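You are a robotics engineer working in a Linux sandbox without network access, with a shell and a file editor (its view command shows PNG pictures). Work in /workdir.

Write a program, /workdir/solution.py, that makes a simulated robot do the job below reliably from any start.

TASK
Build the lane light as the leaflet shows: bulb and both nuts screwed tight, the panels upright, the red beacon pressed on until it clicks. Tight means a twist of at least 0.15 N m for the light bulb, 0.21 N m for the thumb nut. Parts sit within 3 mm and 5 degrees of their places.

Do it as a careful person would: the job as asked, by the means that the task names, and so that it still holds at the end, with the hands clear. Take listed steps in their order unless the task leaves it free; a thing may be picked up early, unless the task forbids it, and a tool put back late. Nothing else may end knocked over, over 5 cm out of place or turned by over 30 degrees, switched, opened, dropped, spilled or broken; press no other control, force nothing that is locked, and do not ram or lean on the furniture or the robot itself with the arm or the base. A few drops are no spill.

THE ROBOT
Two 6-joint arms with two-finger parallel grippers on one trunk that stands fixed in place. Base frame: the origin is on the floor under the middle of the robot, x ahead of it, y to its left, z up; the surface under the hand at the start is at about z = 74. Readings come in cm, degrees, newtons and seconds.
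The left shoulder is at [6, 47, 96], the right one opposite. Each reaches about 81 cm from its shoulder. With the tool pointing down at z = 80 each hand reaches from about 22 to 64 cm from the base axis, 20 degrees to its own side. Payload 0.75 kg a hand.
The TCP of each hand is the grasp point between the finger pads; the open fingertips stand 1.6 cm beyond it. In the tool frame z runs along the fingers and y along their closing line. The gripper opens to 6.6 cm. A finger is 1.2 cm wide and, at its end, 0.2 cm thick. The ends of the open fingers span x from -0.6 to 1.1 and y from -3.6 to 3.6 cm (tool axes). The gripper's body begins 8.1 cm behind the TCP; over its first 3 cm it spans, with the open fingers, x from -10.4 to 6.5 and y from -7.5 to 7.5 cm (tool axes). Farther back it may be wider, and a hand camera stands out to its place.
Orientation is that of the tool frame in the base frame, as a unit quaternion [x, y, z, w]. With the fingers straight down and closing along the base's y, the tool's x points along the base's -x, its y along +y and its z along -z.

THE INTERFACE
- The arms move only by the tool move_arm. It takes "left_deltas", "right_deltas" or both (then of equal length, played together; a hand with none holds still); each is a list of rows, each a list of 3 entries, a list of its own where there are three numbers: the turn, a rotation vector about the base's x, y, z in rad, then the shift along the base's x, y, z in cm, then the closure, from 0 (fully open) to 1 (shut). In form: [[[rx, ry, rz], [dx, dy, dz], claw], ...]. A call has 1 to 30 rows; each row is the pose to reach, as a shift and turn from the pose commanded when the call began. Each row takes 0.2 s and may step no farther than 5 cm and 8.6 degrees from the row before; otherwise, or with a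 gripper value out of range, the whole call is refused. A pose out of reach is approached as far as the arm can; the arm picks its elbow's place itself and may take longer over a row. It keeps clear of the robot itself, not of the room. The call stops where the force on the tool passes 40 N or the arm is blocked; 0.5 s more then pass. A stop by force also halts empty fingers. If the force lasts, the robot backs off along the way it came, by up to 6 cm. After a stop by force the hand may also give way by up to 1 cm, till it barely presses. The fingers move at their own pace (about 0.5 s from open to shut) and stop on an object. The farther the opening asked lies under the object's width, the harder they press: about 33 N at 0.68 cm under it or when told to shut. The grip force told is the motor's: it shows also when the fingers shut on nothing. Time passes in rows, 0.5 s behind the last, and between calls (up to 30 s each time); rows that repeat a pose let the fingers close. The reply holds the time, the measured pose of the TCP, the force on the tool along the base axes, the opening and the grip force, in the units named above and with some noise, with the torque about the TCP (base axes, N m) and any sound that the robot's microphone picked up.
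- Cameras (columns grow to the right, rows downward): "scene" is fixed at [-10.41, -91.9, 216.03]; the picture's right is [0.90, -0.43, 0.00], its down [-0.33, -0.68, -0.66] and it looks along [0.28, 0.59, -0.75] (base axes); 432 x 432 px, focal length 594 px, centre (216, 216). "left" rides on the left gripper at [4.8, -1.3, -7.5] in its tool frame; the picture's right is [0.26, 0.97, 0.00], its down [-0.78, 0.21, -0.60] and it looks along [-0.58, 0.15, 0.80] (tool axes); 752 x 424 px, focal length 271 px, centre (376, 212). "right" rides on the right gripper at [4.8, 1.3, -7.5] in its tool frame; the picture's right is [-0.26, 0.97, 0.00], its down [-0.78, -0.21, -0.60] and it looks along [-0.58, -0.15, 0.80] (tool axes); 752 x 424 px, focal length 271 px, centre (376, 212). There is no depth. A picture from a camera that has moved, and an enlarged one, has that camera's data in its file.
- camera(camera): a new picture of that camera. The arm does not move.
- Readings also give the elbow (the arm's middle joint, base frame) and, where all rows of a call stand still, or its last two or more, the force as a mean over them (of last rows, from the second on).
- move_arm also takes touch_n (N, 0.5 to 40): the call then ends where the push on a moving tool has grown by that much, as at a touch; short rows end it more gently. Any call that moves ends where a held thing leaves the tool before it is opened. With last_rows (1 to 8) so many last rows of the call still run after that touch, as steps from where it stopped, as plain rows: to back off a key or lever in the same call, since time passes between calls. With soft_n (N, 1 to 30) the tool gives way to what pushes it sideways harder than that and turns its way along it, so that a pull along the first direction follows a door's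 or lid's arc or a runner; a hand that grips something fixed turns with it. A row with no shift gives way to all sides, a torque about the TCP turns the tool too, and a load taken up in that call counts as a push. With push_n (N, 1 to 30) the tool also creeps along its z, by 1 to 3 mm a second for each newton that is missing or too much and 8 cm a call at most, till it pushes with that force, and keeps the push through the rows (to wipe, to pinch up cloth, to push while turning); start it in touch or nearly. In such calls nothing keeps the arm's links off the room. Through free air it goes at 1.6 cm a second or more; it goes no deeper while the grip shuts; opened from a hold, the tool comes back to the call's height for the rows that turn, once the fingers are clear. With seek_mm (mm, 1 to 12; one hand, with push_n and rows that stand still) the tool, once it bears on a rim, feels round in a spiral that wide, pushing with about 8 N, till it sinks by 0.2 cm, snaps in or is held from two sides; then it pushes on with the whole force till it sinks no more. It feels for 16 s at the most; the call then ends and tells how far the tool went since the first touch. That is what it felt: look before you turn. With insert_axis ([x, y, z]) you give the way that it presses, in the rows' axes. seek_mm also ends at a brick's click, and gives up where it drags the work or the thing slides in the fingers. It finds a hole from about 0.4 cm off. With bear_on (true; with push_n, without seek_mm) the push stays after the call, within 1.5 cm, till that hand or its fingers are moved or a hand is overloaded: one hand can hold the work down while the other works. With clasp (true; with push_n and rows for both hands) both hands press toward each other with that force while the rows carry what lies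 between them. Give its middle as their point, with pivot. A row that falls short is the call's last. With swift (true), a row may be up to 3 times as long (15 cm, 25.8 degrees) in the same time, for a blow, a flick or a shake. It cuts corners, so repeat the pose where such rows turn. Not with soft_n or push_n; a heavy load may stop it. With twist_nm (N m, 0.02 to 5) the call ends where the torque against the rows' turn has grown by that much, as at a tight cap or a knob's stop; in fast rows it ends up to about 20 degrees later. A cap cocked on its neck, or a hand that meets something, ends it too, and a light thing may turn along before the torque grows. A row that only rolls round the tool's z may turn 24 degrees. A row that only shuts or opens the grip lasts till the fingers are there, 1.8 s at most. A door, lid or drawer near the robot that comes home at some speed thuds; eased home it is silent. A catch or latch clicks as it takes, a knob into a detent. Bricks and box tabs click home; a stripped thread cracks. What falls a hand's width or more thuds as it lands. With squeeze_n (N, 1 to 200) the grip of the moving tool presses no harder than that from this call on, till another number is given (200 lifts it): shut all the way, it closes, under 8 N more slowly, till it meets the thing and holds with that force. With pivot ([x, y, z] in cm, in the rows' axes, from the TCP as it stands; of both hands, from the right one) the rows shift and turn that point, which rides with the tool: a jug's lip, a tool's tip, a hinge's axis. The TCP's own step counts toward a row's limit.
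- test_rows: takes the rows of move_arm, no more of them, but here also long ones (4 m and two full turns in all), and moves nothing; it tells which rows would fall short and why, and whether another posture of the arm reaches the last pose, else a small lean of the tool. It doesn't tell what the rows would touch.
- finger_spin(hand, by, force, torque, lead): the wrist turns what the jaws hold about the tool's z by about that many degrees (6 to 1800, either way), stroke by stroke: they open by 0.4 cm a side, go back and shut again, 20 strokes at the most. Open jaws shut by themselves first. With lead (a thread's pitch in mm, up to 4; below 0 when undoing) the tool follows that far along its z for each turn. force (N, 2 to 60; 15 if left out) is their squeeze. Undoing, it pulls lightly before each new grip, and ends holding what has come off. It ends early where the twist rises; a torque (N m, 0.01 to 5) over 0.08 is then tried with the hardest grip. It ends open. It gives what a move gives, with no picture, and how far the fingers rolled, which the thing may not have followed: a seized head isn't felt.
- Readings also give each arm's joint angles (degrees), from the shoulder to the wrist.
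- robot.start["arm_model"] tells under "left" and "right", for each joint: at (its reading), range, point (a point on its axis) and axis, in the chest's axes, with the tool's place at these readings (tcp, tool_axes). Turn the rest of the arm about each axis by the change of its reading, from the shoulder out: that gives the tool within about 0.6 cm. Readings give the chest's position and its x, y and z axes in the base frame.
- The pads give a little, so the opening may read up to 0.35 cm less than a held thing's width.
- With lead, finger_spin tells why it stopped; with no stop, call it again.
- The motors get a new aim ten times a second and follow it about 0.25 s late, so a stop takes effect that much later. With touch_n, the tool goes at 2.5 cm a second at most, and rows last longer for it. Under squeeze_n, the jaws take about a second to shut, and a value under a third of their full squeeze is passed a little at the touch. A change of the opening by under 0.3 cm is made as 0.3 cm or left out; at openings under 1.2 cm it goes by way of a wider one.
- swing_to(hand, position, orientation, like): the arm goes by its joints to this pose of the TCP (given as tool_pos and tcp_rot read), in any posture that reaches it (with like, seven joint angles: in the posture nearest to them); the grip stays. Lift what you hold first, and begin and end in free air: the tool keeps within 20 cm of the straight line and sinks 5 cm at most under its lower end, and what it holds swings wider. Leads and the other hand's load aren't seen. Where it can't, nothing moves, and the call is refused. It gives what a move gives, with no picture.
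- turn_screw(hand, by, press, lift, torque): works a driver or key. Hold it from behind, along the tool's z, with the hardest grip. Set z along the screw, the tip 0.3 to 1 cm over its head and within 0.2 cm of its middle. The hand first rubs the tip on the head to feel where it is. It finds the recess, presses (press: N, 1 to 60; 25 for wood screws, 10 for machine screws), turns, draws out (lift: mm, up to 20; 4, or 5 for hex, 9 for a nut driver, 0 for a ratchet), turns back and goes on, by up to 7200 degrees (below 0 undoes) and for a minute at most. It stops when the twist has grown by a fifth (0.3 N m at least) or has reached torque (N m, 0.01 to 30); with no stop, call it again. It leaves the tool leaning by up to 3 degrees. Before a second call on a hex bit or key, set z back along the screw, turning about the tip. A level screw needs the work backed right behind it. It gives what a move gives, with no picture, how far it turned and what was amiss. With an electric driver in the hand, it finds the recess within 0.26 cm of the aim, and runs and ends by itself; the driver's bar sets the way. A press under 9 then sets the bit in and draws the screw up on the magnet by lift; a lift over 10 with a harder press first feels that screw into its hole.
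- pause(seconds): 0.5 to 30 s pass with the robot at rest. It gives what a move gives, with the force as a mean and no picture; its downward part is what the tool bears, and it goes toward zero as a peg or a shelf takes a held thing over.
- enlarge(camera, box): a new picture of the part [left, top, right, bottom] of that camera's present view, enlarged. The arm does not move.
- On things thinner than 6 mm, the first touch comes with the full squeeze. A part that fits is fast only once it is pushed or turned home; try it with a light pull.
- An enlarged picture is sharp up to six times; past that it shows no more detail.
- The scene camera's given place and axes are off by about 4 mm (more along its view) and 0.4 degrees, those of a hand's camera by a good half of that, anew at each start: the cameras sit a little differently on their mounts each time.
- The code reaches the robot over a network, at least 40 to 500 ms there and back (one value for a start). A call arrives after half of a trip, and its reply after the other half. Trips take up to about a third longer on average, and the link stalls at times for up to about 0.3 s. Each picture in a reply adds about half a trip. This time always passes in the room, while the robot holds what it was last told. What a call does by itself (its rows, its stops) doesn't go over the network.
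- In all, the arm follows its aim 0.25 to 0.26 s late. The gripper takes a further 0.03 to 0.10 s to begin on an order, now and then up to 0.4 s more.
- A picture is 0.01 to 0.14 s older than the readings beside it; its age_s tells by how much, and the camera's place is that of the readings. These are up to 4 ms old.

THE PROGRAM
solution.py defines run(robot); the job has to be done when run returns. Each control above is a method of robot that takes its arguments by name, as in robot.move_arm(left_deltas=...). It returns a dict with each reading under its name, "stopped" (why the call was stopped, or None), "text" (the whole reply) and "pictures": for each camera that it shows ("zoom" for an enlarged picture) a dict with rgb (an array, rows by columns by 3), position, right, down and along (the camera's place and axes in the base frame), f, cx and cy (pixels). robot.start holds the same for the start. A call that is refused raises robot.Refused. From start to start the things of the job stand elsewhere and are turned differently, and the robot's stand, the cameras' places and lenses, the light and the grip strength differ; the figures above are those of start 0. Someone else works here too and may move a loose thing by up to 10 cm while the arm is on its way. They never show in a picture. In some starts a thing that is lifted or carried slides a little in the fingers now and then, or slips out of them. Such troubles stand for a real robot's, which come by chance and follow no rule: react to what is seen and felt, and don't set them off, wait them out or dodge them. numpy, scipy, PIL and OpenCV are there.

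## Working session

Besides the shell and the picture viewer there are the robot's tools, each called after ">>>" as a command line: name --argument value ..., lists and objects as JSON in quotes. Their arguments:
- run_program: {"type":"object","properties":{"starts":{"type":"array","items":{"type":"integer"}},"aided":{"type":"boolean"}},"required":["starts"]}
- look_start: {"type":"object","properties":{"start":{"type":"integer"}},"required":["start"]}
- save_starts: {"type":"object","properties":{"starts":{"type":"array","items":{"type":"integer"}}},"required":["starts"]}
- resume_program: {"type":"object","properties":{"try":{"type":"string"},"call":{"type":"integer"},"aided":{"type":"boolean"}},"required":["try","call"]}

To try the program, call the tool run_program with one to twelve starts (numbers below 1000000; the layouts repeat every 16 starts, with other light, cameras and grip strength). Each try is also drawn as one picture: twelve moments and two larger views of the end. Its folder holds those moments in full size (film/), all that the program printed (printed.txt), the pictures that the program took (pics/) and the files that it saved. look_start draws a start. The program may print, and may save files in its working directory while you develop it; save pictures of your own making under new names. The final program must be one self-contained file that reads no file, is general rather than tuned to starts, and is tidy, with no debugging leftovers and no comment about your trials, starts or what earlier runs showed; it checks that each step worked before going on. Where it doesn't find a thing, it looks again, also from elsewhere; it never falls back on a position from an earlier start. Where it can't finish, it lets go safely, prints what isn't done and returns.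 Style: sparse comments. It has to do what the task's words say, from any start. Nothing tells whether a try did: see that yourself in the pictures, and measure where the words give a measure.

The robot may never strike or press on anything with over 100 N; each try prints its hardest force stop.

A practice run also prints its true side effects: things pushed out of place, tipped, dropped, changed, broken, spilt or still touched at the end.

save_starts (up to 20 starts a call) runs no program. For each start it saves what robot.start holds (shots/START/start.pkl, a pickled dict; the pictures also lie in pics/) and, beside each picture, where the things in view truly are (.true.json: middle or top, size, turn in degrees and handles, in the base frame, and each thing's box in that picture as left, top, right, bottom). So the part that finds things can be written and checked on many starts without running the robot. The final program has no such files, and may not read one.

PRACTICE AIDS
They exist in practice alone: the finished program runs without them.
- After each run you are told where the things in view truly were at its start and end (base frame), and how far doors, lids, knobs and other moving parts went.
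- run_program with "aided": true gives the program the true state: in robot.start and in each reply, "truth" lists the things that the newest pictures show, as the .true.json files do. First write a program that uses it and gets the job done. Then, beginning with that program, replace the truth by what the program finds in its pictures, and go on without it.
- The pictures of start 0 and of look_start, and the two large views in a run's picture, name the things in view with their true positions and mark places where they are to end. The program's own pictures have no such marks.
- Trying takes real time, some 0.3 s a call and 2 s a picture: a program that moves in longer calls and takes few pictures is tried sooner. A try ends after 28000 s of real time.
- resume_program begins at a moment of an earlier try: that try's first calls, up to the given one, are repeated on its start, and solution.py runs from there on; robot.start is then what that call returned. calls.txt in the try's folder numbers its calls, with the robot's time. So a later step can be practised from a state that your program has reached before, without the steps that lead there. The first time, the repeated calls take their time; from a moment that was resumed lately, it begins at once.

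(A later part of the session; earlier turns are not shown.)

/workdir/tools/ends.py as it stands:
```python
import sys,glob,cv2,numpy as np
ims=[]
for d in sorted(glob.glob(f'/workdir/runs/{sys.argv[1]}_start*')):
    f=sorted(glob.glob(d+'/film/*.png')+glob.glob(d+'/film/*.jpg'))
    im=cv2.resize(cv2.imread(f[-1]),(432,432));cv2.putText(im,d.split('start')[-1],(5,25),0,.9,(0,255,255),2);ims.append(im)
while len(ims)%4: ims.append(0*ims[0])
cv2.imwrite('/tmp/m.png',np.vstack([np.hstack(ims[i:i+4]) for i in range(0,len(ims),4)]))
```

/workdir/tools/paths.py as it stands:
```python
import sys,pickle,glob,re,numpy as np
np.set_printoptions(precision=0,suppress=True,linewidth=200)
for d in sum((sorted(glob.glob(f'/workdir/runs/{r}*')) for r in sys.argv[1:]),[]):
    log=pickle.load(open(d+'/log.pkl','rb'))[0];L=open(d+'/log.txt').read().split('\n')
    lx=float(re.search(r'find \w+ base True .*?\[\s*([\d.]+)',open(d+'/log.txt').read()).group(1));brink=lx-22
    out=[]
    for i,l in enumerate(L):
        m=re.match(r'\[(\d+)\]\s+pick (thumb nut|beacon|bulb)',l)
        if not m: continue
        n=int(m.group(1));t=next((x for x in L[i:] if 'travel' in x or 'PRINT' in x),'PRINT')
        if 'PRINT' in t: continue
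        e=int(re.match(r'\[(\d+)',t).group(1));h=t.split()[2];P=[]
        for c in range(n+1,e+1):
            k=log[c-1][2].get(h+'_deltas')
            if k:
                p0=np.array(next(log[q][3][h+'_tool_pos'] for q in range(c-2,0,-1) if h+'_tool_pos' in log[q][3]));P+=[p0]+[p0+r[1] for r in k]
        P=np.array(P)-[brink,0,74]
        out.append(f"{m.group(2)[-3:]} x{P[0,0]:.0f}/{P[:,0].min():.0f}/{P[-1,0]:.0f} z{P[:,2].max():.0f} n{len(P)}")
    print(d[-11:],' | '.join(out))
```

>>> run_program --starts '[92,93,94,95,96,97,98,99,100,101,102,113]'

```text
start 92: the program ran to its end; ended at 2035 s after 852 calls; force stops 0; side effects: none; picture: runs/043_start92/film.png
truly, at the start (base frame, cm): side panel middle [48.4, 36.9, 79.9], turned -90.0 degrees; number panel middle [57.4, 36.8, 79.9], turned -90.0 degrees; side panel middle [52.9, 36.8, 79.9], turned -90.0 degrees; number panel middle [61.9, 36.8, 79.9], turned -90.0 degrees; lamp roof middle [48.3, -7.0, 75.2], turned 179.0 degrees; light bulb middle [34.7, 6.1, 75.9], turned -178.0 degrees; thumb nut middle [36.8, 19.9, 74.7], turned -159.0 degrees; thumb nut middle [32.3, -16.9, 74.7], turned 21.0 degrees; red beacon middle [46.5, -29.0, 76.4], turned 130.0 degrees; bulb holder middle [33.0, -5.0, 75.0], turned -90.0 degrees; panel rack middle [55.4, 36.8, 75.0], turned -90.0 degrees; leaflet middle [74.5, 3.1, 87.3], turned -99.0 degrees
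truly, at the end (base frame, cm): side panel middle [46.1, 5.6, 82.4], turned 0.0 degrees; number panel middle [40.6, 14.1, 82.4], turned -90.0 degrees; lamp roof middle [46.0, 13.9, 89.2], turned 90.0 degrees; thumb nut middle [40.5, 22.5, 89.3], turned 27.0 degrees; thumb nut middle [51.5, 5.5, 89.3], turned -63.0 degrees; red beacon middle [46.0, 13.9, 91.1], turned -125.0 degrees; panel rack middle [55.3, 36.8, 75.0], turned -90.0 degrees
[779] reloc [ 46.55 -29.42  74.  ] lean 0 0.01
[790] reloc [ 46.54 -29.41  74.  ] lean 0 0.00
[852] The lane light is built.

start 93: the program ran to its end; ended at 1877 s after 889 calls; force stops 0; side effects: none; picture: runs/043_start93/film.png
truly, at the start (base frame, cm): side panel middle [40.8, 25.1, 79.9], turned -73.0 degrees; number panel middle [49.4, 27.7, 79.9], turned -73.0 degrees; side panel middle [45.1, 26.4, 79.9], turned -73.0 degrees; number panel middle [53.7, 29.0, 79.9], turned -73.0 degrees; lamp roof middle [48.9, -20.3, 75.2], turned -78.0 degrees; light bulb middle [30.5, 9.1, 75.9], turned 146.0 degrees; thumb nut middle [23.9, -26.0, 74.7], turned 112.0 degrees; thumb nut middle [25.0, -33.3, 74.7], turned 106.0 degrees; red beacon middle [33.8, -30.7, 76.4], turned -69.0 degrees; bulb holder middle [28.0, -15.0, 75.0], turned -90.0 degrees; panel rack middle [47.5, 27.1, 75.0], turned -73.0 degrees; leaflet middle [71.6, 15.4, 87.3], turned -94.0 degrees
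truly, at the end (base frame, cm): side panel middle [40.9, 12.4, 82.4], turned 0.0 degrees; side panel middle [41.1, -4.4, 82.4], turned 0.0 degrees; number panel middle [35.7, 3.9, 82.4], turned -90.0 degrees; lamp roof middle [41.0, 4.1, 89.2], turned -90.0 degrees; thumb nut middle [35.5, 12.5, 89.3], turned -85.0 degrees; thumb nut middle [46.5, -4.5, 89.3], turned -134.0 degrees; red beacon middle [41.0, 4.1, 91.1], turned -127.0 degrees; panel rack middle [47.5, 27.1, 75.0], turned -73.0 degrees; bulb holder middle [28.0, -15.0, 75.0], turned -90.0 degrees; leaflet middle [71.6, 15.4, 87.3], turned -94.0 degrees
[814] reloc [ 34.58 -30.13  74.  ] lean 0 0.01
[825] reloc [ 34.54 -30.16  74.  ] lean 0 0.01
[889] The lane light is built.

start 94: the program ran to its end; ended at 2029 s after 890 calls; force stops 0; side effects: none; picture: runs/043_start94/film.png
truly, at the start (base frame, cm): side panel middle [41.2, 35.4, 79.9], turned -78.0 degrees; number panel middle [50.0, 37.3, 79.9], turned -78.0 degrees; side panel middle [45.6, 36.3, 79.9], turned -78.0 degrees; number panel middle [54.4, 38.2, 79.9], turned -78.0 degrees; lamp roof middle [52.6, -11.6, 75.2], turned 49.0 degrees; light bulb middle [31.4, 30.1, 75.9], turned 82.0 degrees; thumb nut middle [34.0, -32.3, 74.7], turned -18.0 degrees; thumb nut middle [34.4, -21.7, 74.7], turned -87.0 degrees; red beacon middle [40.8, -33.0, 76.4], turned -116.0 degrees; bulb holder middle [33.0, -5.0, 75.0], turned -90.0 degrees; panel rack middle [48.0, 36.8, 75.0], turned -78.0 degrees
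truly, at the end (base frame, cm): side panel middle [46.1, 5.7, 82.4], turned 0.0 degrees; number panel middle [40.7, 13.9, 82.4], turned -90.0 degrees; lamp roof middle [46.1, 14.1, 89.2], turned 90.0 degrees; thumb nut middle [40.5, 22.5, 89.3], turned -23.0 degrees; thumb nut middle [51.5, 5.5, 89.3], turned 12.0 degrees; red beacon middle [46.1, 14.1, 91.1], turned -102.0 degrees; panel rack middle [48.0, 36.8, 75.0], turned -78.0 degrees
[567] setback: the thumb nut is not where it was
[794] reloc [ 41.16 -33.29  74.  ] lean 0 0.07
[805] reloc [ 41.16 -33.27  74.  ] lean 0 0.05
[890] The lane light is built.

start 95: the program ran to its end; ended at 1947 s after 998 calls; force stops 0; side effects: none; picture: runs/043_start95/film.png
truly, at the start (base frame, cm): side panel middle [44.1, 38.8, 79.9], turned -61.0 degrees; number panel middle [52.0, 43.2, 79.9], turned -61.0 degrees; side panel middle [48.0, 41.0, 79.9], turned -61.0 degrees; number panel middle [55.9, 45.3, 79.9], turned -61.0 degrees; lamp roof middle [66.7, -16.5, 75.2], turned 83.0 degrees; light bulb middle [65.2, 10.4, 75.9], turned 26.0 degrees; thumb nut middle [46.0, 5.0, 74.7], turned -148.0 degrees; thumb nut middle [33.6, -30.2, 74.7], turned -79.0 degrees; red beacon middle [46.7, -21.2, 76.4], turned -143.0 degrees; bulb holder middle [38.0, 0.0, 75.0], turned -90.0 degrees; panel rack middle [50.2, 42.2, 75.0], turned -61.0 degrees
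truly, at the end (base frame, cm): side panel middle [51.1, 10.6, 82.4], turned 0.0 degrees; number panel middle [45.7, 19.0, 82.4], turned -90.0 degrees; lamp roof middle [51.1, 19.0, 89.2], turned 90.0 degrees; thumb nut middle [45.5, 27.5, 89.3], turned 38.0 degrees; thumb nut middle [56.5, 10.5, 89.3], turned -39.0 degrees; red beacon middle [51.1, 19.0, 91.1], turned -86.0 degrees; panel rack middle [50.1, 42.2, 75.0], turned -61.0 degrees
[640] setback: the thumb nut slipped out of the fingers
[665] setback: the thumb nut slipped out of the fingers
[903] reloc [ 46.84 -21.12  74.  ] lean 0 0.08
[914] reloc [ 46.84 -21.12  74.  ] lean 0 0.03
[998] The lane light is built.

start 96: the program ran to its end; ended at 1634 s after 874 calls; force stops 0; side effects: none; picture: runs/043_start96/film.png
truly, at the start (base frame, cm): side panel middle [34.2, 38.8, 79.9], turned -53.0 degrees; number panel middle [41.4, 44.1, 79.9], turned -53.0 degrees; side panel middle [37.8, 41.5, 79.9], turned -53.0 degrees; number panel middle [45.0, 46.8, 79.9], turned -53.0 degrees; lamp roof middle [56.2, -8.2, 75.2], turned 134.0 degrees; light bulb middle [58.8, 18.2, 75.9], turned -13.0 degrees; thumb nut middle [39.4, -7.3, 74.7], turned 132.0 degrees; thumb nut middle [32.7, 27.3, 74.7], turned 72.0 degrees; red beacon middle [47.1, -25.9, 76.4], turned 114.0 degrees; bulb holder middle [33.0, 0.0, 75.0], turned -90.0 degrees; panel rack middle [39.8, 42.9, 75.0], turned -53.0 degrees
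truly, at the end (base frame, cm): side panel middle [45.9, 10.7, 82.4], turned 0.0 degrees; number panel middle [40.7, 18.9, 82.5], turned -90.0 degrees; lamp roof middle [45.9, 19.1, 89.2], turned -90.0 degrees; thumb nut middle [51.5, 10.5, 89.3], turned 140.0 degrees; thumb nut middle [40.5, 27.5, 89.3], turned -177.0 degrees; red beacon middle [45.9, 19.1, 91.1], turned 173.0 degrees; panel rack middle [39.8, 42.9, 75.0], turned -53.0 degrees
[48] setback: the bulb is not where it was
[776] reloc [ 48.09 -25.99  74.  ] lean 0 0.04
[789] reloc [ 48.08 -25.98  74.  ] lean 0 0.01
[874] The lane light is built.

start 97: the program ran to its end; ended at 1997 s after 974 calls; force stops 0; side effects: none; picture: runs/043_start97/film.png
truly, at the start (base frame, cm): side panel middle [51.3, 37.1, 79.9], turned -75.0 degrees; number panel middle [60.0, 39.5, 79.9], turned -75.0 degrees; side panel middle [55.7, 38.3, 79.9], turned -75.0 degrees; number panel middle [64.3, 40.6, 79.9], turned -75.0 degrees; lamp roof middle [65.1, -14.9, 75.2], turned -35.0 degrees; light bulb middle [62.0, 20.6, 75.9], turned -65.0 degrees; thumb nut middle [34.4, 12.4, 74.7], turned 171.0 degrees; thumb nut middle [41.1, 3.8, 74.7], turned -94.0 degrees; red beacon middle [46.7, -16.5, 76.4], turned -39.0 degrees; bulb holder middle [38.0, -5.0, 75.0], turned -90.0 degrees; panel rack middle [58.1, 38.9, 75.0], turned -75.0 degrees
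truly, at the end (base frame, cm): side panel middle [50.9, 5.7, 82.4], turned 0.0 degrees; number panel middle [45.8, 13.9, 82.4], turned -90.0 degrees; side panel middle [51.0, 22.3, 82.4], turned 0.0 degrees; lamp roof middle [51.1, 13.9, 89.2], turned 90.0 degrees; thumb nut middle [56.5, 5.5, 89.3], turned -100.0 degrees; thumb nut middle [45.5, 22.5, 89.3], turned 35.0 degrees; red beacon middle [51.1, 13.9, 91.1], turned 20.0 degrees; panel rack middle [58.1, 38.9, 75.0], turned -75.0 degrees; bulb holder middle [38.0, -5.0, 75.0], turned -90.0 degrees
[880] reloc [ 53.02 -29.94  74.  ] lean 0 0.05
[891] reloc [ 53.02 -29.95  74.  ] lean 0 0.02
[974] The lane light is built.

start 98: the program ran to its end; ended at 2091 s after 911 calls; force stops 0; side effects: none; picture: runs/043_start98/film.png
truly, at the start (base frame, cm): side panel middle [53.4, 29.4, 79.9], turned -55.0 degrees; number panel middle [60.8, 34.6, 79.9], turned -55.0 degrees; side panel middle [57.1, 32.0, 79.9], turned -55.0 degrees; number panel middle [64.5, 37.1, 79.9], turned -55.0 degrees; lamp roof middle [53.9, -19.7, 75.2], turned 178.0 degrees; light bulb middle [30.2, -3.7, 75.9], turned -150.0 degrees; thumb nut middle [38.4, 1.1, 74.7], turned -171.0 degrees; thumb nut middle [32.5, -20.1, 74.7], turned -26.0 degrees; red beacon middle [50.6, -36.3, 76.4], turned -171.0 degrees; bulb holder middle [38.0, -10.0, 75.0], turned -90.0 degrees
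truly, at the end (base frame, cm): number panel middle [45.6, 8.9, 82.4], turned -90.0 degrees; side panel middle [51.0, 0.6, 82.4], turned 0.0 degrees; lamp roof middle [51.1, 9.0, 89.2], turned -90.0 degrees; thumb nut middle [45.5, 17.5, 89.3], turned 22.0 degrees; thumb nut middle [56.5, 0.5, 89.3], turned -119.0 degrees; red beacon middle [51.1, 9.0, 91.1], turned -66.0 degrees; panel rack middle [59.1, 33.4, 75.0], turned -55.0 degrees; bulb holder middle [38.0, -10.0, 75.0], turned -90.0 degrees
[832] reloc [ 50.61 -35.96  74.  ] lean 0 0.02
[845] reloc [ 50.61 -35.96  74.  ] lean 0 0.03
[911] The lane light is built.

start 99: the program ran to its end; ended at 1511 s after 800 calls; force stops 0; side effects: none; picture: runs/043_start99/film.png
truly, at the start (base frame, cm): side panel middle [46.9, 25.7, 79.9], turned -113.0 degrees; number panel middle [55.2, 22.2, 79.9], turned -113.0 degrees; side panel middle [51.1, 23.9, 79.9], turned -113.0 degrees; number panel middle [59.4, 20.4, 79.9], turned -113.0 degrees; lamp roof middle [65.7, -32.9, 75.2], turned 90.0 degrees; light bulb middle [31.5, 1.1, 75.9], turned -161.0 degrees; thumb nut middle [35.0, -12.4, 74.7], turned 23.0 degrees; thumb nut middle [51.7, -39.4, 74.7], turned 82.0 degrees; red beacon middle [35.6, -34.9, 76.4], turned 12.0 degrees; bulb holder middle [33.0, -25.0, 75.0], turned -90.0 degrees; panel rack middle [53.4, 22.9, 75.0], turned -113.0 degrees
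truly, at the end (base frame, cm): side panel middle [46.1, -14.3, 82.4], turned 180.0 degrees; number panel middle [40.8, -6.1, 82.4], turned -90.0 degrees; lamp roof middle [46.1, -6.1, 89.2], turned 90.0 degrees; thumb nut middle [40.5, 2.5, 89.3], turned 154.0 degrees; thumb nut middle [51.5, -14.5, 89.3], turned 77.0 degrees; red beacon middle [46.1, -6.1, 91.1], turned -18.0 degrees; panel rack middle [53.4, 22.9, 75.0], turned -113.0 degrees; bulb holder middle [33.0, -25.0, 75.0], turned -90.0 degrees
[334] setback: the roof is not where it was
[723] reloc [ 35.89 -34.79  74.  ] lean 0 0.02
[739] reloc [ 35.89 -34.78  74.  ] lean 0 0.01
[800] The lane light is built.

start 100: the program ran to its end; ended at 1966 s after 885 calls; force stops 0; side effects: none; picture: runs/043_start100/film.png
truly, at the start (base frame, cm): side panel middle [37.2, 34.1, 79.9], turned -90.0 degrees; number panel middle [46.2, 34.0, 79.9], turned -90.0 degrees; side panel middle [41.7, 34.1, 79.9], turned -90.0 degrees; number panel middle [50.7, 34.0, 79.9], turned -90.0 degrees; lamp roof middle [51.6, -18.8, 75.2], turned -130.0 degrees; light bulb middle [30.1, 8.1, 75.9], turned -173.0 degrees; thumb nut middle [28.6, -2.0, 74.7], turned -127.0 degrees; thumb nut middle [42.7, -38.4, 74.7], turned -152.0 degrees; red beacon middle [30.6, -25.4, 76.4], turned -10.0 degrees; bulb holder middle [33.0, -10.0, 75.0], turned -90.0 degrees; panel rack middle [44.2, 34.1, 75.0], turned -90.0 degrees
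truly, at the end (base frame, cm): side panel middle [46.1, 0.6, 82.4], turned 0.0 degrees; number panel middle [40.6, 9.0, 82.4], turned -90.0 degrees; lamp roof middle [46.1, 9.1, 89.2], turned -90.0 degrees; thumb nut middle [40.5, 17.5, 89.3], turned -133.0 degrees; thumb nut middle [51.5, 0.5, 89.3], turned -33.0 degrees; red beacon middle [46.1, 9.1, 91.1], turned -71.0 degrees; panel rack middle [44.2, 34.0, 75.0], turned -90.0 degrees; bulb holder middle [33.0, -10.0, 75.0], turned -90.0 degrees
[799] reloc [ 30.46 -25.32  74.  ] lean 0 0.02
[814] reloc [ 30.46 -25.32  74.  ] lean 0 0.01
[885] The lane light is built.

start 101: the program ran to its end; ended at 2097 s after 931 calls; force stops 0; side effects: none; picture: runs/043_start101/film.png
truly, at the start (base frame, cm): side panel middle [36.8, 36.5, 79.9], turned -93.0 degrees; number panel middle [45.8, 36.1, 79.9], turned -93.0 degrees; side panel middle [41.3, 36.3, 79.9], turned -93.0 degrees; number panel middle [50.3, 35.9, 79.9], turned -93.0 degrees; lamp roof middle [64.9, -10.5, 75.2], turned -87.0 degrees; light bulb middle [36.1, 17.9, 75.9], turned 25.0 degrees; thumb nut middle [33.0, 9.3, 74.7], turned -164.0 degrees; thumb nut middle [50.6, -21.5, 74.7], turned -153.0 degrees; red beacon middle [49.5, -3.3, 76.4], turned 88.0 degrees; bulb holder middle [38.0, -5.0, 75.0], turned -90.0 degrees; panel rack middle [43.8, 36.2, 75.0], turned -93.0 degrees
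truly, at the end (base frame, cm): side panel middle [51.1, 5.6, 82.4], turned -180.0 degrees; number panel middle [45.6, 14.1, 82.4], turned -90.0 degrees; lamp roof middle [51.1, 14.0, 89.2], turned -90.0 degrees; thumb nut middle [56.5, 5.5, 89.3], turned -109.0 degrees; thumb nut middle [45.5, 22.5, 89.3], turned -111.0 degrees; red beacon middle [51.1, 14.0, 91.1], turned 147.0 degrees; panel rack middle [43.8, 36.2, 75.0], turned -93.0 degrees; bulb holder middle [38.0, -5.0, 75.0], turned -90.0 degrees
[833] reloc [49.52 -3.53 74.  ] lean 0 0.02
[846] reloc [49.54 -3.51 74.  ] lean 0 0.02
[931] The lane light is built.

start 102: the program ran to its end; ended at 2011 s after 972 calls; force stops 0; side effects: none; picture: runs/043_start102/film.png
truly, at the start (base frame, cm): side panel middle [52.6, 39.4, 79.9], turned -73.0 degrees; number panel middle [61.2, 42.1, 79.9], turned -73.0 degrees; side panel middle [56.9, 40.7, 79.9], turned -73.0 degrees; number panel middle [65.5, 43.4, 79.9], turned -73.0 degrees; lamp roof middle [59.5, -7.8, 75.2], turned -164.0 degrees; light bulb middle [59.5, -25.1, 75.9], turned -92.0 degrees; thumb nut middle [43.2, 3.5, 74.7], turned 87.0 degrees; thumb nut middle [43.3, -27.8, 74.7], turned -108.0 degrees; red beacon middle [34.6, -19.5, 76.4], turned 109.0 degrees; bulb holder middle [38.0, -5.0, 75.0], turned -90.0 degrees
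truly, at the end (base frame, cm): side panel middle [51.1, 5.6, 82.4], turned 0.0 degrees; number panel middle [45.7, 13.9, 82.4], turned -90.0 degrees; side panel middle [51.1, 22.3, 82.5], turned 0.0 degrees; lamp roof middle [51.0, 14.1, 89.2], turned -90.0 degrees; thumb nut middle [56.5, 5.5, 89.3], turned 52.0 degrees; thumb nut middle [45.5, 22.5, 89.3], turned -71.0 degrees; red beacon middle [51.0, 14.1, 91.1], turned 124.0 degrees; bulb holder middle [38.0, -5.0, 75.0], turned -90.0 degrees
[879] reloc [ 34.91 -19.63  74.  ] lean 0 0.18
[892] reloc [ 34.91 -19.6   74.  ] lean 0 0.06
[972] The lane light is built.

start 113: the program ran to its end; ended at 2184 s after 1007 calls; force stops 0; side effects: none; picture: runs/043_start113/film.png
truly, at the start (base frame, cm): side panel middle [51.3, 37.1, 79.9], turned -75.0 degrees; number panel middle [60.0, 39.5, 79.9], turned -75.0 degrees; side panel middle [55.7, 38.3, 79.9], turned -75.0 degrees; number panel middle [64.3, 40.6, 79.9], turned -75.0 degrees; lamp roof middle [65.1, -14.9, 75.2], turned -35.0 degrees; light bulb middle [62.0, 20.6, 75.9], turned -65.0 degrees; thumb nut middle [34.4, 12.4, 74.7], turned 171.0 degrees; thumb nut middle [41.1, 3.8, 74.7], turned -94.0 degrees; red beacon middle [46.7, -16.5, 76.4], turned -39.0 degrees; bulb holder middle [38.0, -5.0, 75.0], turned -90.0 degrees
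truly, at the end (base frame, cm): side panel middle [51.1, 5.6, 82.4], turned 0.0 degrees; number panel middle [45.7, 14.0, 82.4], turned -90.0 degrees; lamp roof middle [51.0, 14.0, 89.2], turned 90.0 degrees; thumb nut middle [45.5, 22.5, 89.3], turned 26.0 degrees; thumb nut middle [56.5, 5.5, 89.3], turned -163.0 degrees; red beacon middle [51.0, 14.0, 91.1], turned 21.0 degrees; panel rack middle [58.1, 38.9, 75.0], turned -75.0 degrees
[903] reloc [ 53.2  -29.81  74.  ] lean 0 0.02
[916] reloc [ 53.19 -29.81  74.  ] lean 0 0.01
[1007] The lane light is built.
```

```bash
cd /workdir; rm -rf old/src_043; cp -r src old/src_043; ls runs/043_start92 | head -8; python3 tools/ends.py 043; python3 tools/paths.py 043
```

```text
calls.txt
film
film.png
log.pkl
log.txt
pics
printed.txt
solution.py
43_start100 ulb x6/6/21 z38 n33 | nut x19/19/27 z23 n29 | nut x5/5/16 z21 n16 | con x6/6/21 z25 n38
43_start101 ulb x8/8/22 z21 n22 | nut x5/5/29 z21 n25 | nut x22/7/7 z9 n16 | nut x8/8/16 z28 n27 | nut x30/27/27 z22 n22 | con x21/7/7 z15 n15 | con x9/9/22 z21 n12
43_start102 ulb x32/4/4 z13 n20 | ulb x5/5/21 z27 n55 | nut x14/5/5 z12 n24 | nut x6/6/16 z22 n18 | nut x13/13/26 z21 n23 | con x5/5/5 z7 n23 | con x6/6/21 z22 n20
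43_start113 ulb x35/21/21 z20 n35 | con x18/18/24 z6 n9 | nut x6/5/15 z23 n28 | nut x12/12/12 z21 n51 | nut x12/12/27 z22 n36 | nut x15/15/16 z22 n19 | con x24/5/5 z8 n17 | con x6/6/22 z21 n15
043_start92 ulb x12/9/21 z18 n34 | nut x8/8/27 z22 n31 | nut x12/10/17 z22 n58 | con x22/21/21 z24 n34
043_start93 ulb x10/10/22 z18 n28 | nut x6/6/16 z22 n42 | nut x7/7/27 z22 n37 | con x15/15/22 z26 n30
043_start94 ulb x6/6/22 z28 n47 | nut x10/10/17 z10 n18 | nut x18/16/16 z21 n22 | nut x14/14/27 z23 n30 | con x17/17/17 z6 n13 | con x18/18/22 z23 n18
043_start95 ulb x34/20/20 z20 n66 | nut x5/5/10 z10 n24 | nut x10/10/27 z21 n18 | nut x13/12/12 z30 n68 | nut x12/4/4 z30 n34 | nut x4/4/10 z6 n13 | nut x10/10/16 z22 n23 | con x18/12/12 z6 n9 | con x12/12/21 z23 n20
043_start96 ulb x35/21/22 z23 n35 | nut x16/16/28 z21 n15 | nut x9/7/17 z24 n30 | con x24/11/11 z6 n11 | con x11/11/22 z24 n23
043_start97 ulb x35/21/21 z27 n39 | con x17/17/23 z6 n9 | nut x11/11/12 z19 n48 | nut x5/5/11 z12 n19 | nut x11/11/27 z23 n33 | nut x12/12/15 z23 n22 | con x23/5/5 z8 n16 | con x6/6/22 z24 n20
043_start98 ulb x0/0/21 z16 n27 | nut x4/4/27 z24 n34 | nut x8/8/17 z22 n58 | con x21/21/21 z24 n31
043_start99 ulb x8/8/20 z24 n27 | nut x11/8/17 z33 n73 | nut x28/27/27 z21 n17 | con x12/12/22 z26 n27
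```

View /tmp/m.png

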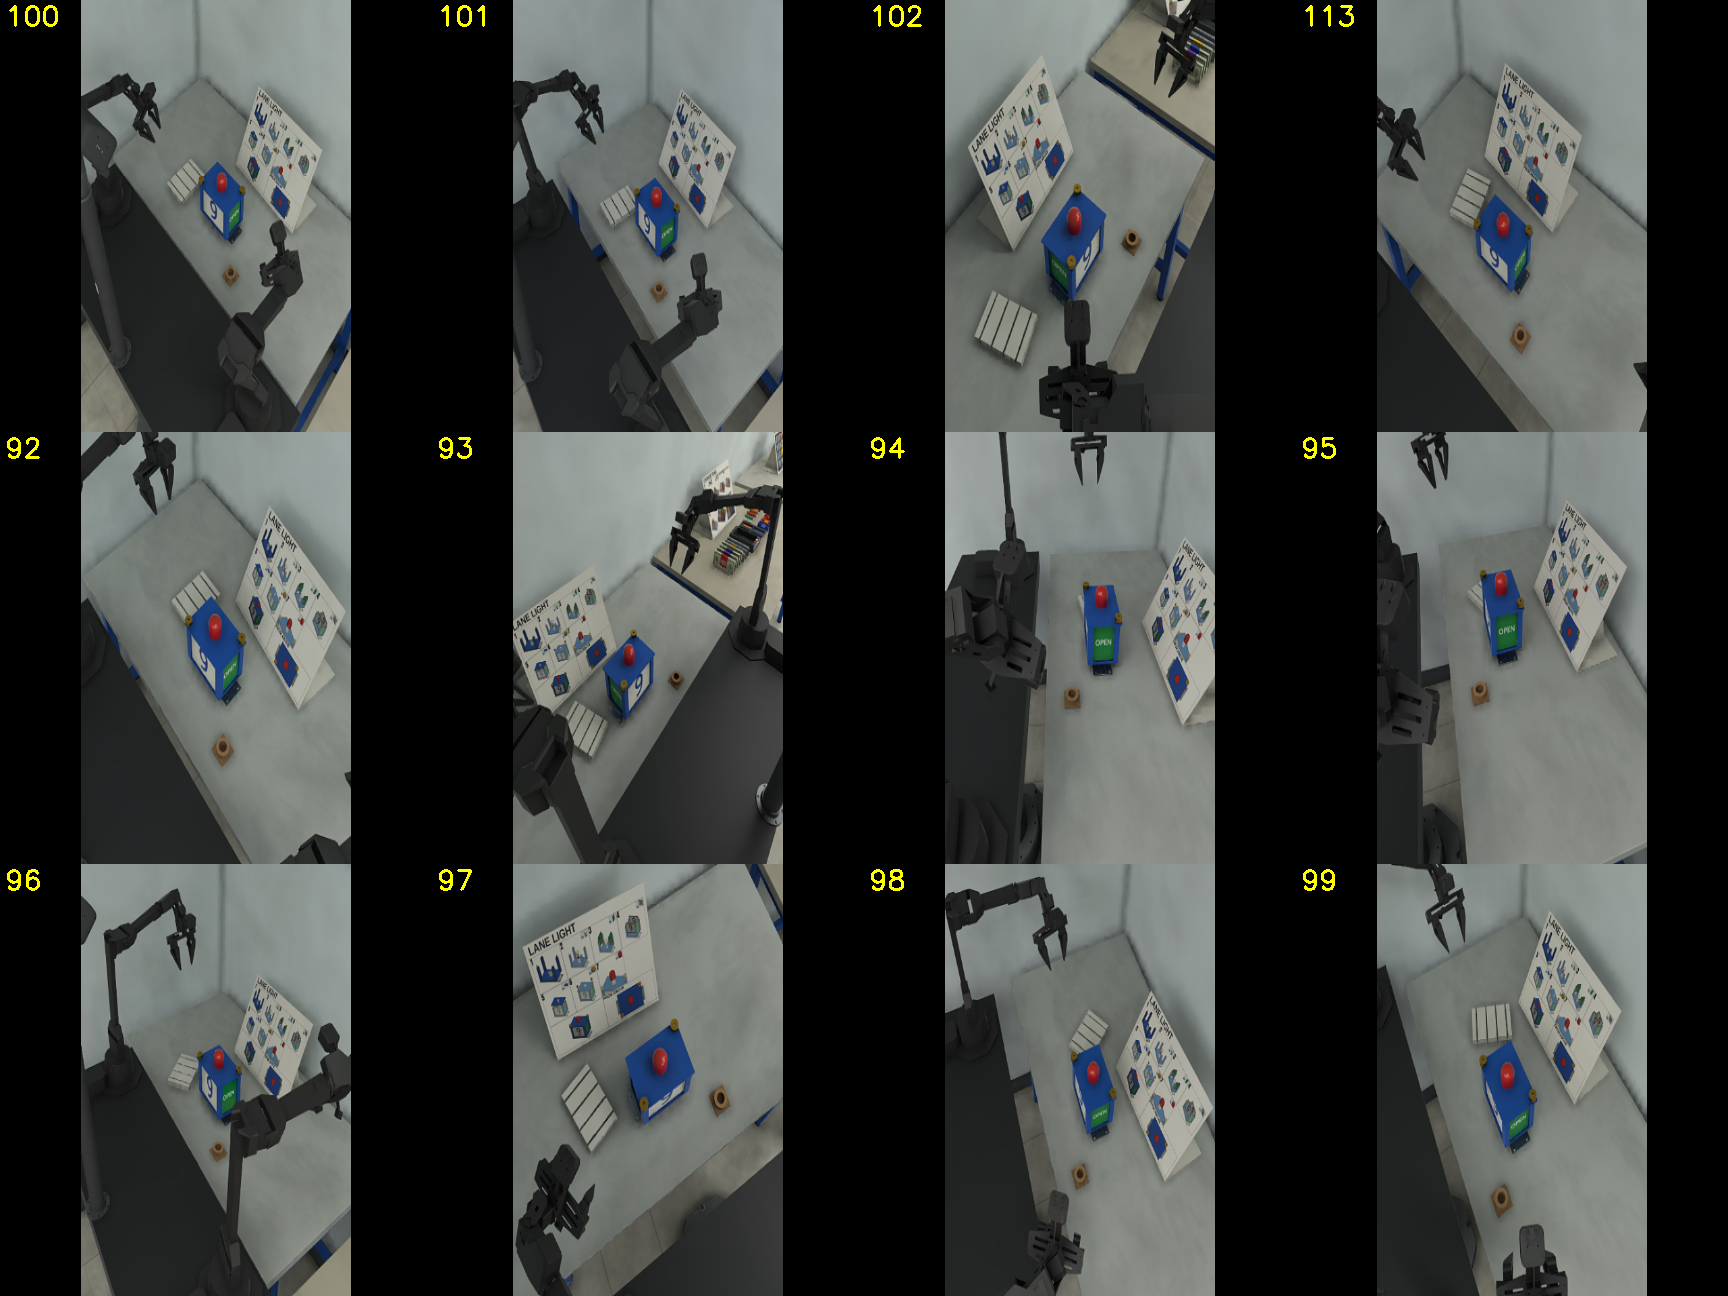

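```bash
cd /workdir && cat src/d_vision.py; sed -n 14,58p src/c_parts.py
```

```text
from c_parts import *


# ---------------------------------------------------------------- pictures

GAMMA = 2.2
BLEED = 0.28
HUES = {BLUE: 0, GREEN: 1, RED: 2, BRASS: 3, WOOD: 3, DARK: 4, MAROON: 4}


def hues(rgb):
    """How blue, green, red, yellow and dark each white-balanced colour is."""
    r, g, b = np.moveaxis(rgb, -1, 0)
    return np.stack([(b - np.maximum(r, 0.8 * g)) / (b + r + 14), (g - np.maximum(r, 0.9 * b)) / (g + r + 14),
                     (r - np.maximum(g, b)) / (r + g + 14), (0.5 * (r + g) - b) / (0.5 * (r + g) + b + 14),
                     -0.6 * np.log(r + g + b + 30)], -1)


def painted(rgb, paint):
    blue, green, red, yellow, _ = np.moveaxis(hues(rgb), -1, 0)
    return {BLUE: blue > 0.2, GREEN: green > 0.1, RED: (red > 0.25) & (rgb[..., 1] < 1.5 * rgb[..., 2] + 10),
            BRASS: (yellow > 0.24) & (red < 0.2), WOOD: (yellow > 0.12) & (yellow < 0.4) & (red > 0.05) & (red < 0.25),
            WHITE: (np.ptp(rgb, axis=-1) < 0.25 * rgb.mean(-1)) & (rgb.mean(-1) > 60)}[paint]


def balance(rgb):
    """Channel gains that make the table a neutral grey."""
    pixels = rgb[::3, ::3].reshape(-1, 3).astype(float) + 1
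    light = pixels.mean(1)
    plain = (np.ptp(pixels, axis=1) < 0.3 * light) & (light > 0.55 * np.percentile(light, 90))
    grey = np.median(pixels[plain] if plain.sum() > 50 else pixels, axis=0)
    return grey.mean() / grey


class Picture:
    def __init__(self, data, gains):
        rgb = data["rgb"] * gains
        rgb *= 140 / (np.percentile(rgb[::3, ::3].max(2), 80) + 1)
        self.linear = cv2.GaussianBlur((rgb / 128).astype(np.float32) ** GAMMA, (0, 0), 0.7)
        self.f, self.centre = float(data["f"]), np.array([data["cx"], data["cy"]], float)
        self.size = np.array(self.linear.shape[1::-1])
        axes = np.array([data["right"], data["down"], data["along"]], float).T
        self.told = pose(data["position"], Rotation.from_matrix(axes).as_matrix())

    def shrunk(self, k):
        small, k = copy.copy(self), int(max(1, k))
        small.f, small.centre, small.size = self.f / k, self.centre / k, self.size // k
        small.linear = cv2.resize(self.linear[:small.size[1] * k, :small.size[0] * k], small.size.tolist(),
                                  interpolation=cv2.INTER_AREA)
        return small

    def pixel(self, P):
        return self.centre + self.f * P[..., :2] / np.maximum(P[..., 2:], 0.1)

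    def ray(self, uv):
        xy = (np.asarray(uv, float) - self.centre) / self.f
        return unit(np.concatenate([xy, np.ones_like(xy[..., :1])], -1))

    def within(self, uv, margin=0):
        return ((uv > margin) & (uv < self.size - margin)).all(-1)

    def colour(self, uv):
        grid = (uv - 0.5).astype(np.float32).reshape(len(uv), -1, 2)
        linear = cv2.remap(self.linear, grid, None, cv2.INTER_LINEAR, borderMode=cv2.BORDER_REPLICATE)
        return 128 * linear.reshape(uv.shape[:-1] + (3,)) ** (1 / GAMMA)

    @property
    def rgb(self):
        return 128 * self.linear ** (1 / GAMMA)


def cast(bodies, rays):
    """First hit of camera rays among (shape, pose in the camera) pairs: distance, paint, index."""
    depth, paint, owner = np.full(len(rays), 1e4), np.full(len(rays), NOTHING), np.full(len(rays), -1)
    for n, (shape, T) in enumerate(bodies):
        middle = apply(T, shape.middle)
        near = np.nonzero(middle @ middle - np.maximum(rays @ middle, 0) ** 2 < shape.radius ** 2)[0]
        if len(near):
            d, p = shape.cast(inv(T)[:3, 3], rays[near] @ T[:3, :3])
            first = d < depth[near]
            depth[near[first]], paint[near[first]], owner[near[first]] = d[first], p[first], n
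    return depth, paint, owner


class Edges:
    """The edges of one part that a picture should show, with the paints on their two sides."""

    def __init__(self, picture, shape, T, others=(), spacing=5.0, clear=3.0):
        self.picture = picture
        points, tangents = shape.outline(inv(T)[:3, 3], spacing / picture.f)
        P = apply(T, points)
        uv = picture.pixel(P)
        along = picture.pixel(apply(T, points + 0.01 * tangents)) - uv
        keep = picture.within(uv, 4) & (P[:, 2] > 2) & (norm(along, axis=1) > 0.0012 * picture.f / norm(P, axis=1))
        points, P, uv, normal = points[keep], P[keep], uv[keep], unit(along[keep])[:, ::-1] * [1, -1]
        bodies = [(shape, T), *others]
        sides = np.array([-clear, -0.3, 0.3, clear])
        probes = picture.ray(uv + sides[:, None, None] * normal).reshape(-1, 3)
        depth, paint, owner = (a.reshape(4, -1) for a in cast(bodies, probes))
        far = norm(P, axis=1)
        own = ((owner[1:3] == 0) & (depth[1:3] < far + 1.5)).any(0)
        faint = (paint[1] == paint[2]) & (paint[0] == paint[3]) & (owner[1] != owner[2]) & (np.abs(depth[1] - depth[2]) > 1.5)
        in_front = np.isin(paint[1:3], (BRASS, RED)).any(0) & (depth > far + 2)
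        keep = own & ((paint[1] != paint[2]) & (paint[0] != paint[3]) | faint) & ((paint != FINGER) | in_front).all(0)
        keep &= (cast(bodies, unit(P))[0] > far - 0.25) & ((owner[1:3] == 0) & (paint[1:3] != GLARE)).any(0)
        self.points, self.normal, self.paints, self.faint = points[keep], normal[keep], paint[1:3, keep].T, faint[keep]
        self.wanted = np.zeros((len(self.points), 5))
        for paint, channel in *HUES.items(), (MAROON, HUES[RED]):
            self.wanted[:, channel] += 1.0 * (self.paints[:, 1] == paint) - (self.paints[:, 0] == paint)
        self.tinted = np.abs(self.wanted).sum(1) > 0

    def strength(self, uv, offsets):
        """How well the picture shows each edge (0 to 1) when it is moved by these pixel offsets."""
        at = uv[:, None] + offsets
        a, b = (self.picture.colour(at + s * self.normal[:, None]) for s in (-2.5, 2.5))
        tint = np.einsum("nok,nk->no", hues(b) - hues(a), self.wanted) / 0.35
        light = np.abs(np.log((b.sum(-1) + 30) / (a.sum(-1) + 30))) / 0.2
        return np.where(self.tinted[:, None], np.clip(tint, 0, 1), 0.6 * np.clip(light, 0, 1)) * self.picture.within(at)

    def search(self, T, reach):
        """The three likeliest places of each edge along its normal, and their weights."""
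        self.uv = self.picture.pixel(apply(T, self.points))
        steps = np.arange(-int(reach) - 4, int(reach) + 5.0)
        profile = self.picture.colour(self.uv[:, None] + steps[:, None] * self.normal[:, None])
        linear = (profile / 128) ** GAMMA
        slope = norm(linear[:, 2:] - linear[:, :-2], axis=2)
        left, mid, right = slope[:, 1:-3], slope[:, 2:-2], slope[:, 3:-1]
        tint = hues(profile)
        tint = np.einsum("nok,nk->no", tint[:, 6:] + tint[:, 5:-1] - tint[:, :-6] - tint[:, 1:-5], self.wanted) / 2
        light = norm(profile[:, 4:-2] - profile[:, 2:-4], axis=2) / (norm(profile[:, 3:-3], axis=2) + 25)
        score = np.where(self.tinted[:, None], np.clip((tint - 0.1) / 0.25, 0, 1) * np.clip(light / 0.06, 0, 1),
                         0.7 * np.clip((light - 0.022) / 0.06, 0, 1))
        score = score * (mid >= left) * (mid > right) * (1 + 0.05 * light)
        offset = steps[3:-3] + np.clip(0.5 * (left - right) / np.minimum(left + right - 2 * mid, -1e-6), -0.5, 0.5)
        offset -= BLEED * self.wanted[:, :4].sum(1, keepdims=True)
        best = np.argsort(-score, axis=1)[:, :3]
        self.found, self.score = np.take_along_axis(offset, best, 1), np.take_along_axis(score, best, 1)

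    def misfit(self, T, scale):
        """Residuals in pixels, robust weights, and the Jacobian for a nudge of T."""
        P = apply(T, self.points)
        error = ((self.picture.pixel(P) - self.uv) * self.normal).sum(1)[:, None] - self.found
        weight = self.score / (1 + (error / scale) ** 2) ** 2
        pick = np.arange(len(P)), weight.argmax(1)
        grad = np.c_[self.normal, -(self.normal * P[:, :2]).sum(1) / P[:, 2]] * self.picture.f / P[:, 2:]
        return error[pick], weight[pick], np.c_[grad, np.cross(P - T[:3, 3], grad)]


class Fit:
    def __init__(self, T, info=np.zeros((6, 6)), count=0, shown=0, surprise=0.0):
        self.T, self.info, self.count, self.shown, self.surprise = T, info, count, shown, surprise
        self.share, self.merit = count / max(shown, 1), count - 0.5 * shown - 0.3 * surprise
        self.good = self.share > 0.6 and count >= 14 and surprise < 40


def fit(picture, shape, T, mean, prior, others, reaches):
    """Pose of a part in the camera, starting from T; `prior` is the information matrix about `mean`."""
    for reach in reaches:
        edges = Edges(picture, shape, T, others, spacing=7.0 if reach > 5 else 5.0)
        if len(edges.points) < 5:
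            return Fit(T)
        edges.search(T, reach)
        for shrink in (0.7, 0.55, 0.45, 0.4, 0.4):
            error, weight, J = edges.misfit(T, reach * shrink)
            weight = weight / (0.6 * reach) ** 2
            info = (J.T * weight) @ J
            T = nudged(T, -np.linalg.solve(info + prior, (J.T * weight) @ error + prior @ between(mean, T)))
    good, offset = (np.abs(error) < 1.3) & (weight > 0.01), between(mean, T)
    return Fit(T, info, int(good.sum()), int((good | ~edges.faint).sum()), offset @ prior @ offset)


def slide(picture, shape, T, others, reach, tries=3):
    """Scores and pixel offsets, of up to `reach`, at which the part's edges match best."""
    edges = Edges(picture, shape, T, others, spacing=8.0)
    if len(edges.points) < 6:
        return []
    grid = np.arange(-(reach // 2), reach // 2 + 1) * 2.0
    offsets = np.stack(np.meshgrid(grid, grid), -1).reshape(-1, 2)
    score, found = edges.strength(picture.pixel(apply(T, edges.points)), offsets).mean(0), []
    for _ in range(tries):
        if score.max() > 0:
            found.append((score.max(), offsets[score.argmax()]))
            score[norm(offsets - found[-1][1], axis=1) < 5] = -1
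    return found


def locate(picture, shape, T, S, others):
    """The best fit of a part that is expected at T with covariance S, from several beginnings."""
    middle, prior = apply(T, shape.middle), np.linalg.inv(S)
    far = norm(middle)
    picture = picture.shrunk(picture.f / far / shape.detail)
    across = np.eye(3) - np.outer(middle, middle) / far ** 2
    doubt = max(np.trace(across @ (L @ S @ L.T)[:3, :3]) for L in map(lever, shape.corners @ T[:3, :3].T)) ** 0.5
    reach, starts = 2.5 * doubt * picture.f / far, [T]
    if reach > 7:
        small = picture.shrunk(min(reach / 14, picture.f * shape.radius / far / 30))
        uv = small.pixel(middle)
        for _, offset in slide(small, shape, T, others, min(reach * small.f / picture.f, 50)):
            starts.append(turned(T, np.cross(small.ray(uv), small.ray(uv + offset)), np.zeros(3)))
        starts = [fit(small, shape, start, T, prior, others, (9, 5)).T for start in starts]
    best = max((fit(picture, shape, start, T, prior, others, (6, 4, 2.5)) for start in starts), key=lambda f: f.merit)
    rng = np.random.default_rng(0)
    for _ in range(10):
        if not 0.3 < best.share < 0.93:
            break
        jolt = np.linalg.cholesky(np.linalg.inv(prior / 2 + best.info / (5 * best.count))) @ rng.normal(size=6)
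        best = max(best, fit(picture, shape, nudged(best.T, jolt), T, prior, others, (10, 6, 4, 2.5)), key=lambda f: f.merit)
    return best


def coated(picture, kind, T, others):
    """The share of a part's visible surface that has its paint; all of it where little is visible."""
    shape = kind.shape
    rays = unit(apply(T, shape.middle) + shape.radius * np.random.default_rng(0).uniform(-1, 1, (1500, 3)))
    _, paint, owner = cast([(shape, T), *others], rays)
    uv = picture.pixel(rays[(owner == 0) & (paint == kind.paint)])
    uv, whole = uv[picture.within(uv)], (cast([(shape, T)], rays)[1] == kind.paint).sum()
    return painted(picture.colour(uv), kind.paint).mean() if len(uv) > 0.3 * whole else 1.0
TIP = np.array([0.35, 0.0, 1.63])


def slab(half_x, half_y, bottom, top, paint, x=0.0, y=0.0):
    return (x - half_x, y - half_y, bottom), (x + half_x, y + half_y, top), paint


def chamfered(P):
    on_top = (P[:, 2] > POST_TOP - 0.3) & (P[:, 2] < POST_TOP + 0.01)
    return on_top & (np.abs(P[:, 0]) < 6) & (np.abs(P[:, 1]) < 9) | (P[:, 2] < -0.55)


def lying(height, tilt):
    return pose(UP * height, rot_y(tilt))


class Kind:
    """A sort of part: its shape, its look, the ways it can rest on the table (the usual one first) and where it is gripped."""

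    def __init__(self, name, shape, paint, period, patch=(0, 0, 0, 0), rests=(pose(),), width=0.0, grip=0.0, depth=0.0, steepest=66):
        self.name, self.shape, self.paint, self.period, self.rests = name, shape, paint, period, rests
        self.anchor, self.size = np.array(patch[:3], float), patch[3]
        self.width, self.grip, self.depth, self.steepest = width, grip, depth, steepest

    def resting(self, x, y, yaw):
        return flat(x, y, yaw) @ self.rests[0]

    def settled(self, T):
        """The resting pose that is nearest to T."""
        rest = min(self.rests, key=lambda rest: abs(lean_of(rest) - lean_of(T)))
        return flat(*T[:2, 3], yaw_of(T) if rest[2, 2] > 0.9 else deg(np.arctan2(T[1, 2], T[0, 2]))) @ rest


class Panel(Kind):
    """A panel with the same print, given by its strokes, on both faces. `tint` is the colour of either the print or its ground."""

    def __init__(self, name, half, paint, tint, strokes):
        shape = Shape([slab(half, 0.2, 0, PANEL_HEIGHT, paint)], glossy=True)
        super().__init__(name, shape, paint, 180, width=0.4, grip=PANEL_HEIGHT - 1.3, depth=1.0)
        ink = np.vstack([np.linspace(a, b, int(norm(np.subtract(a, b)) / 0.5) + 2)[1:] for s in strokes for a, b in zip(s, s[1:])])
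        ground = np.array(list(itertools.product(np.linspace(0.3 - half, half - 0.3, 8), np.linspace(0.3, PANEL_HEIGHT - 0.3, 8))))
        ground = ground[norm(ground[:, None] - ink, axis=2).min(1) > 0.9]
        self.tint, self.face = tint, np.insert(np.vstack([ink, ground]), 1, -0.2, axis=1)
        self.inked = np.arange(len(self.face)) < len(ink)
```

```bash
cd /workdir && awk '$2>1230 && $2<1800' runs/040_start81/calls.txt | awk '{printf "%s:%s:%s ", $1, int($2), substr($4,1,1) (NF>4?"!":"")} END{print ""}'; echo; awk '$2>2400 && $2<2910' runs/040_start81/calls.txt | awk '{printf "%s:%s:%s ", $1, int($2), substr($4,1,1) (NF>4?"!":"")} END{print ""}'
```

```text
488:1234:m 489:1234:c 490:1234:c 491:1234:e 492:1247:m 493:1249:m 494:1249:c 495:1250:e 496:1259:e 497:1267:e 498:1268:e 499:1304:m 500:1308:m 501:1308:e 502:1309:m 503:1312:m 504:1314:m 505:1316:m 506:1319:m 507:1319:c 508:1320:c 509:1320:e 510:1335:m 511:1339:m 512:1340:m 513:1340:c 514:1340:e 515:1350:e 516:1350:e 517:1350:e 518:1382:m 519:1382:c 520:1406:m 521:1410:m 522:1410:e 523:1412:m 524:1412:c 525:1423:m 526:1423:c 527:1424:m 528:1424:c 529:1426:m 530:1426:m 531:1427:c 532:1428:m 533:1429:m 534:1429:m 535:1431:m 536:1432:m 537:1432:c 538:1438:m 539:1438:c 540:1440:m 541:1442:m 542:1449:m 543:1455:m 544:1455:c 545:1457:m 546:1458:m 547:1460:m 548:1460:c 549:1463:m 550:1464:m 551:1464:m 552:1465:m 553:1466:m 554:1468:m 555:1469:m 556:1470:m 557:1472:m 558:1473:e 559:1475:m 560:1481:m 561:1487:m 562:1487:c 563:1488:c 564:1488:e 565:1502:m 566:1503:m 567:1503:c 568:1503:e 569:1515:c 570:1522:m 571:1526:m 572:1526:c 573:1527:m 574:1527:c 575:1528:m 576:1530:m 577:1530:c 578:1531:m 579:1532:m 580:1533:m 581:1534:m 582:1535:m 583:1536:m 584:1538:m 585:1538:c 586:1546:m 587:1550:m 588:1550:c 589:1553:m 590:1553:e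 591:1555:c 592:1557:e 593:1559:e 594:1561:m 595:1561:c 596:1563:e 597:1564:e 598:1565:m 599:1566:m 600:1567:m 601:1568:m 602:1568:m 603:1569:m 604:1569:c 605:1572:e 606:1573:e 607:1575:m 608:1576:m 609:1577:m 610:1578:m 611:1581:m 612:1582:m 613:1583:m 614:1584:m 615:1587:m 616:1588:m 617:1589:m 618:1590:m 619:1590:c 620:1593:e 621:1595:e 622:1597:m 623:1599:m 624:1600:e 625:1602:c 626:1604:e 627:1607:e 628:1608:m 629:1608:c 630:1610:e 631:1612:e 632:1613:m 633:1614:m 634:1614:m 635:1615:m 636:1616:m 637:1617:m 638:1617:c 639:1618:e 640:1621:e 641:1622:m 642:1623:m 643:1624:m 644:1625:m 645:1626:m 646:1627:m 647:1627:c 648:1628:e 649:1631:e 650:1632:m 651:1632:c 652:1633:e 653:1635:e 654:1636:m 655:1637:m 656:1638:m 657:1638:c 658:1640:e 659:1642:e 660:1643:m 661:1644:m 662:1646:m 663:1647:m 664:1648:c 665:1648:e 666:1649:e 667:1650:c 668:1659:m 669:1660:m 670:1667:m 671:1669:m 672:1669:e 673:1670:m 674:1671:c 675:1672:m 676:1672:m 677:1673:c 678:1674:m 679:1674:m 680:1676:m 681:1677:m 682:1677:c 683:1684:m 684:1685:m 685:1685:c 686:1689:m 687:1689:e 688:1690:c 689:1691:e 690:1692:e 691:1694:m 692:1695:c 693:1696:e 694:1698:e 695:1701:m 696:1701:c 697:1702:e 698:1704:e 699:1705:m 700:1706:m 701:1706:c 702:1708:e 703:1708:e 704:1709:c 705:1711:e 706:1712:e 707:1714:m 708:1716:m 709:1717:m 710:1717:e 711:1718:e 712:1718:e 713:1724:m 714:1728:m 715:1728:c 716:1730:e 717:1734:m 718:1734:c 719:1735:e 720:1737:m 721:1738:m 722:1746:m 723:1748:m 724:1750:m 725:1757:m 726:1759:m 727:1760:m 728:1761:m 729:1768:m 730:1770:m 731:1772:m 732:1779:m 733:1781:m 734:1782:m 735:1783:m 736:1785:m 737:1791:m 738:1794:m 739:1796:m 

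970:2405:m 971:2411:m 972:2413:m 973:2420:m 974:2426:m 975:2426:c 976:2427:e 977:2430:m 978:2431:m 979:2438:m 980:2444:m 981:2446:m 982:2453:m 983:2459:m 984:2459:c 985:2460:e 986:2462:m 987:2469:m 988:2475:m 989:2477:m 990:2484:m 991:2490:m 992:2490:c 993:2491:e 994:2494:m 995:2500:m 996:2507:m 997:2509:m 998:2516:m 999:2522:m 1000:2522:c 1001:2523:e 1002:2525:m 1003:2526:m 1004:2527:m 1005:2528:m 1006:2536:m 1007:2542:m 1008:2544:m 1009:2551:m 1010:2557:m 1011:2557:c 1012:2558:e 1013:2561:m 1014:2562:m 1015:2570:m 1016:2576:m 1017:2578:m 1018:2585:m 1019:2591:m 1020:2591:c 1021:2592:e 1022:2595:m 1023:2596:m 1024:2597:m 1025:2603:m 1026:2605:m 1027:2611:m 1028:2612:m 1029:2613:m 1030:2614:m 1031:2623:m 1032:2625:m 1033:2630:m 1034:2630:c 1035:2631:e 1036:2633:m 1037:2634:m 1038:2641:m 1039:2643:m 1040:2646:m 1041:2646:c 1042:2647:e 1043:2649:m 1044:2650:m 1045:2651:m 1046:2652:m 1047:2654:m 1048:2655:m 1049:2656:m 1050:2657:e 1051:2658:e 1052:2659:e 1053:2666:m 1054:2671:m 1055:2671:c 1056:2671:c 1057:2671:e 1058:2685:m 1059:2689:m 1060:2690:m 1061:2690:c 1062:2690:e 1063:2701:e 1064:2701:e 1065:2701:e 1066:2731:c 1067:2738:m 1068:2740:m 1069:2741:e 1070:2743:m 1071:2747:m 1072:2747:c 1073:2748:c 1074:2748:e 1075:2761:m 1076:2764:m 1077:2765:m 1078:2765:c 1079:2766:e 1080:2776:e 1081:2777:e 1082:2777:e 1083:2807:c 1084:2810:m 1085:2810:e 1086:2811:m 1087:2811:e 1088:2813:m 1089:2814:m 1090:2814:c 1091:2816:m 1092:2823:m 1093:2826:m 1094:2826:c 1095:2827:c 1096:2827:e 1097:2842:m 1098:2845:m 1099:2846:m 1100:2846:c 1101:2847:e 1102:2857:e 1103:2857:e 1104:2858:e 1105:2888:c 1106:2891:m 1107:2892:e 1108:2894:m 1109:2900:m 1110:2902:m 1111:2902:c 1112:2902:c 1113:2903:e 
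```

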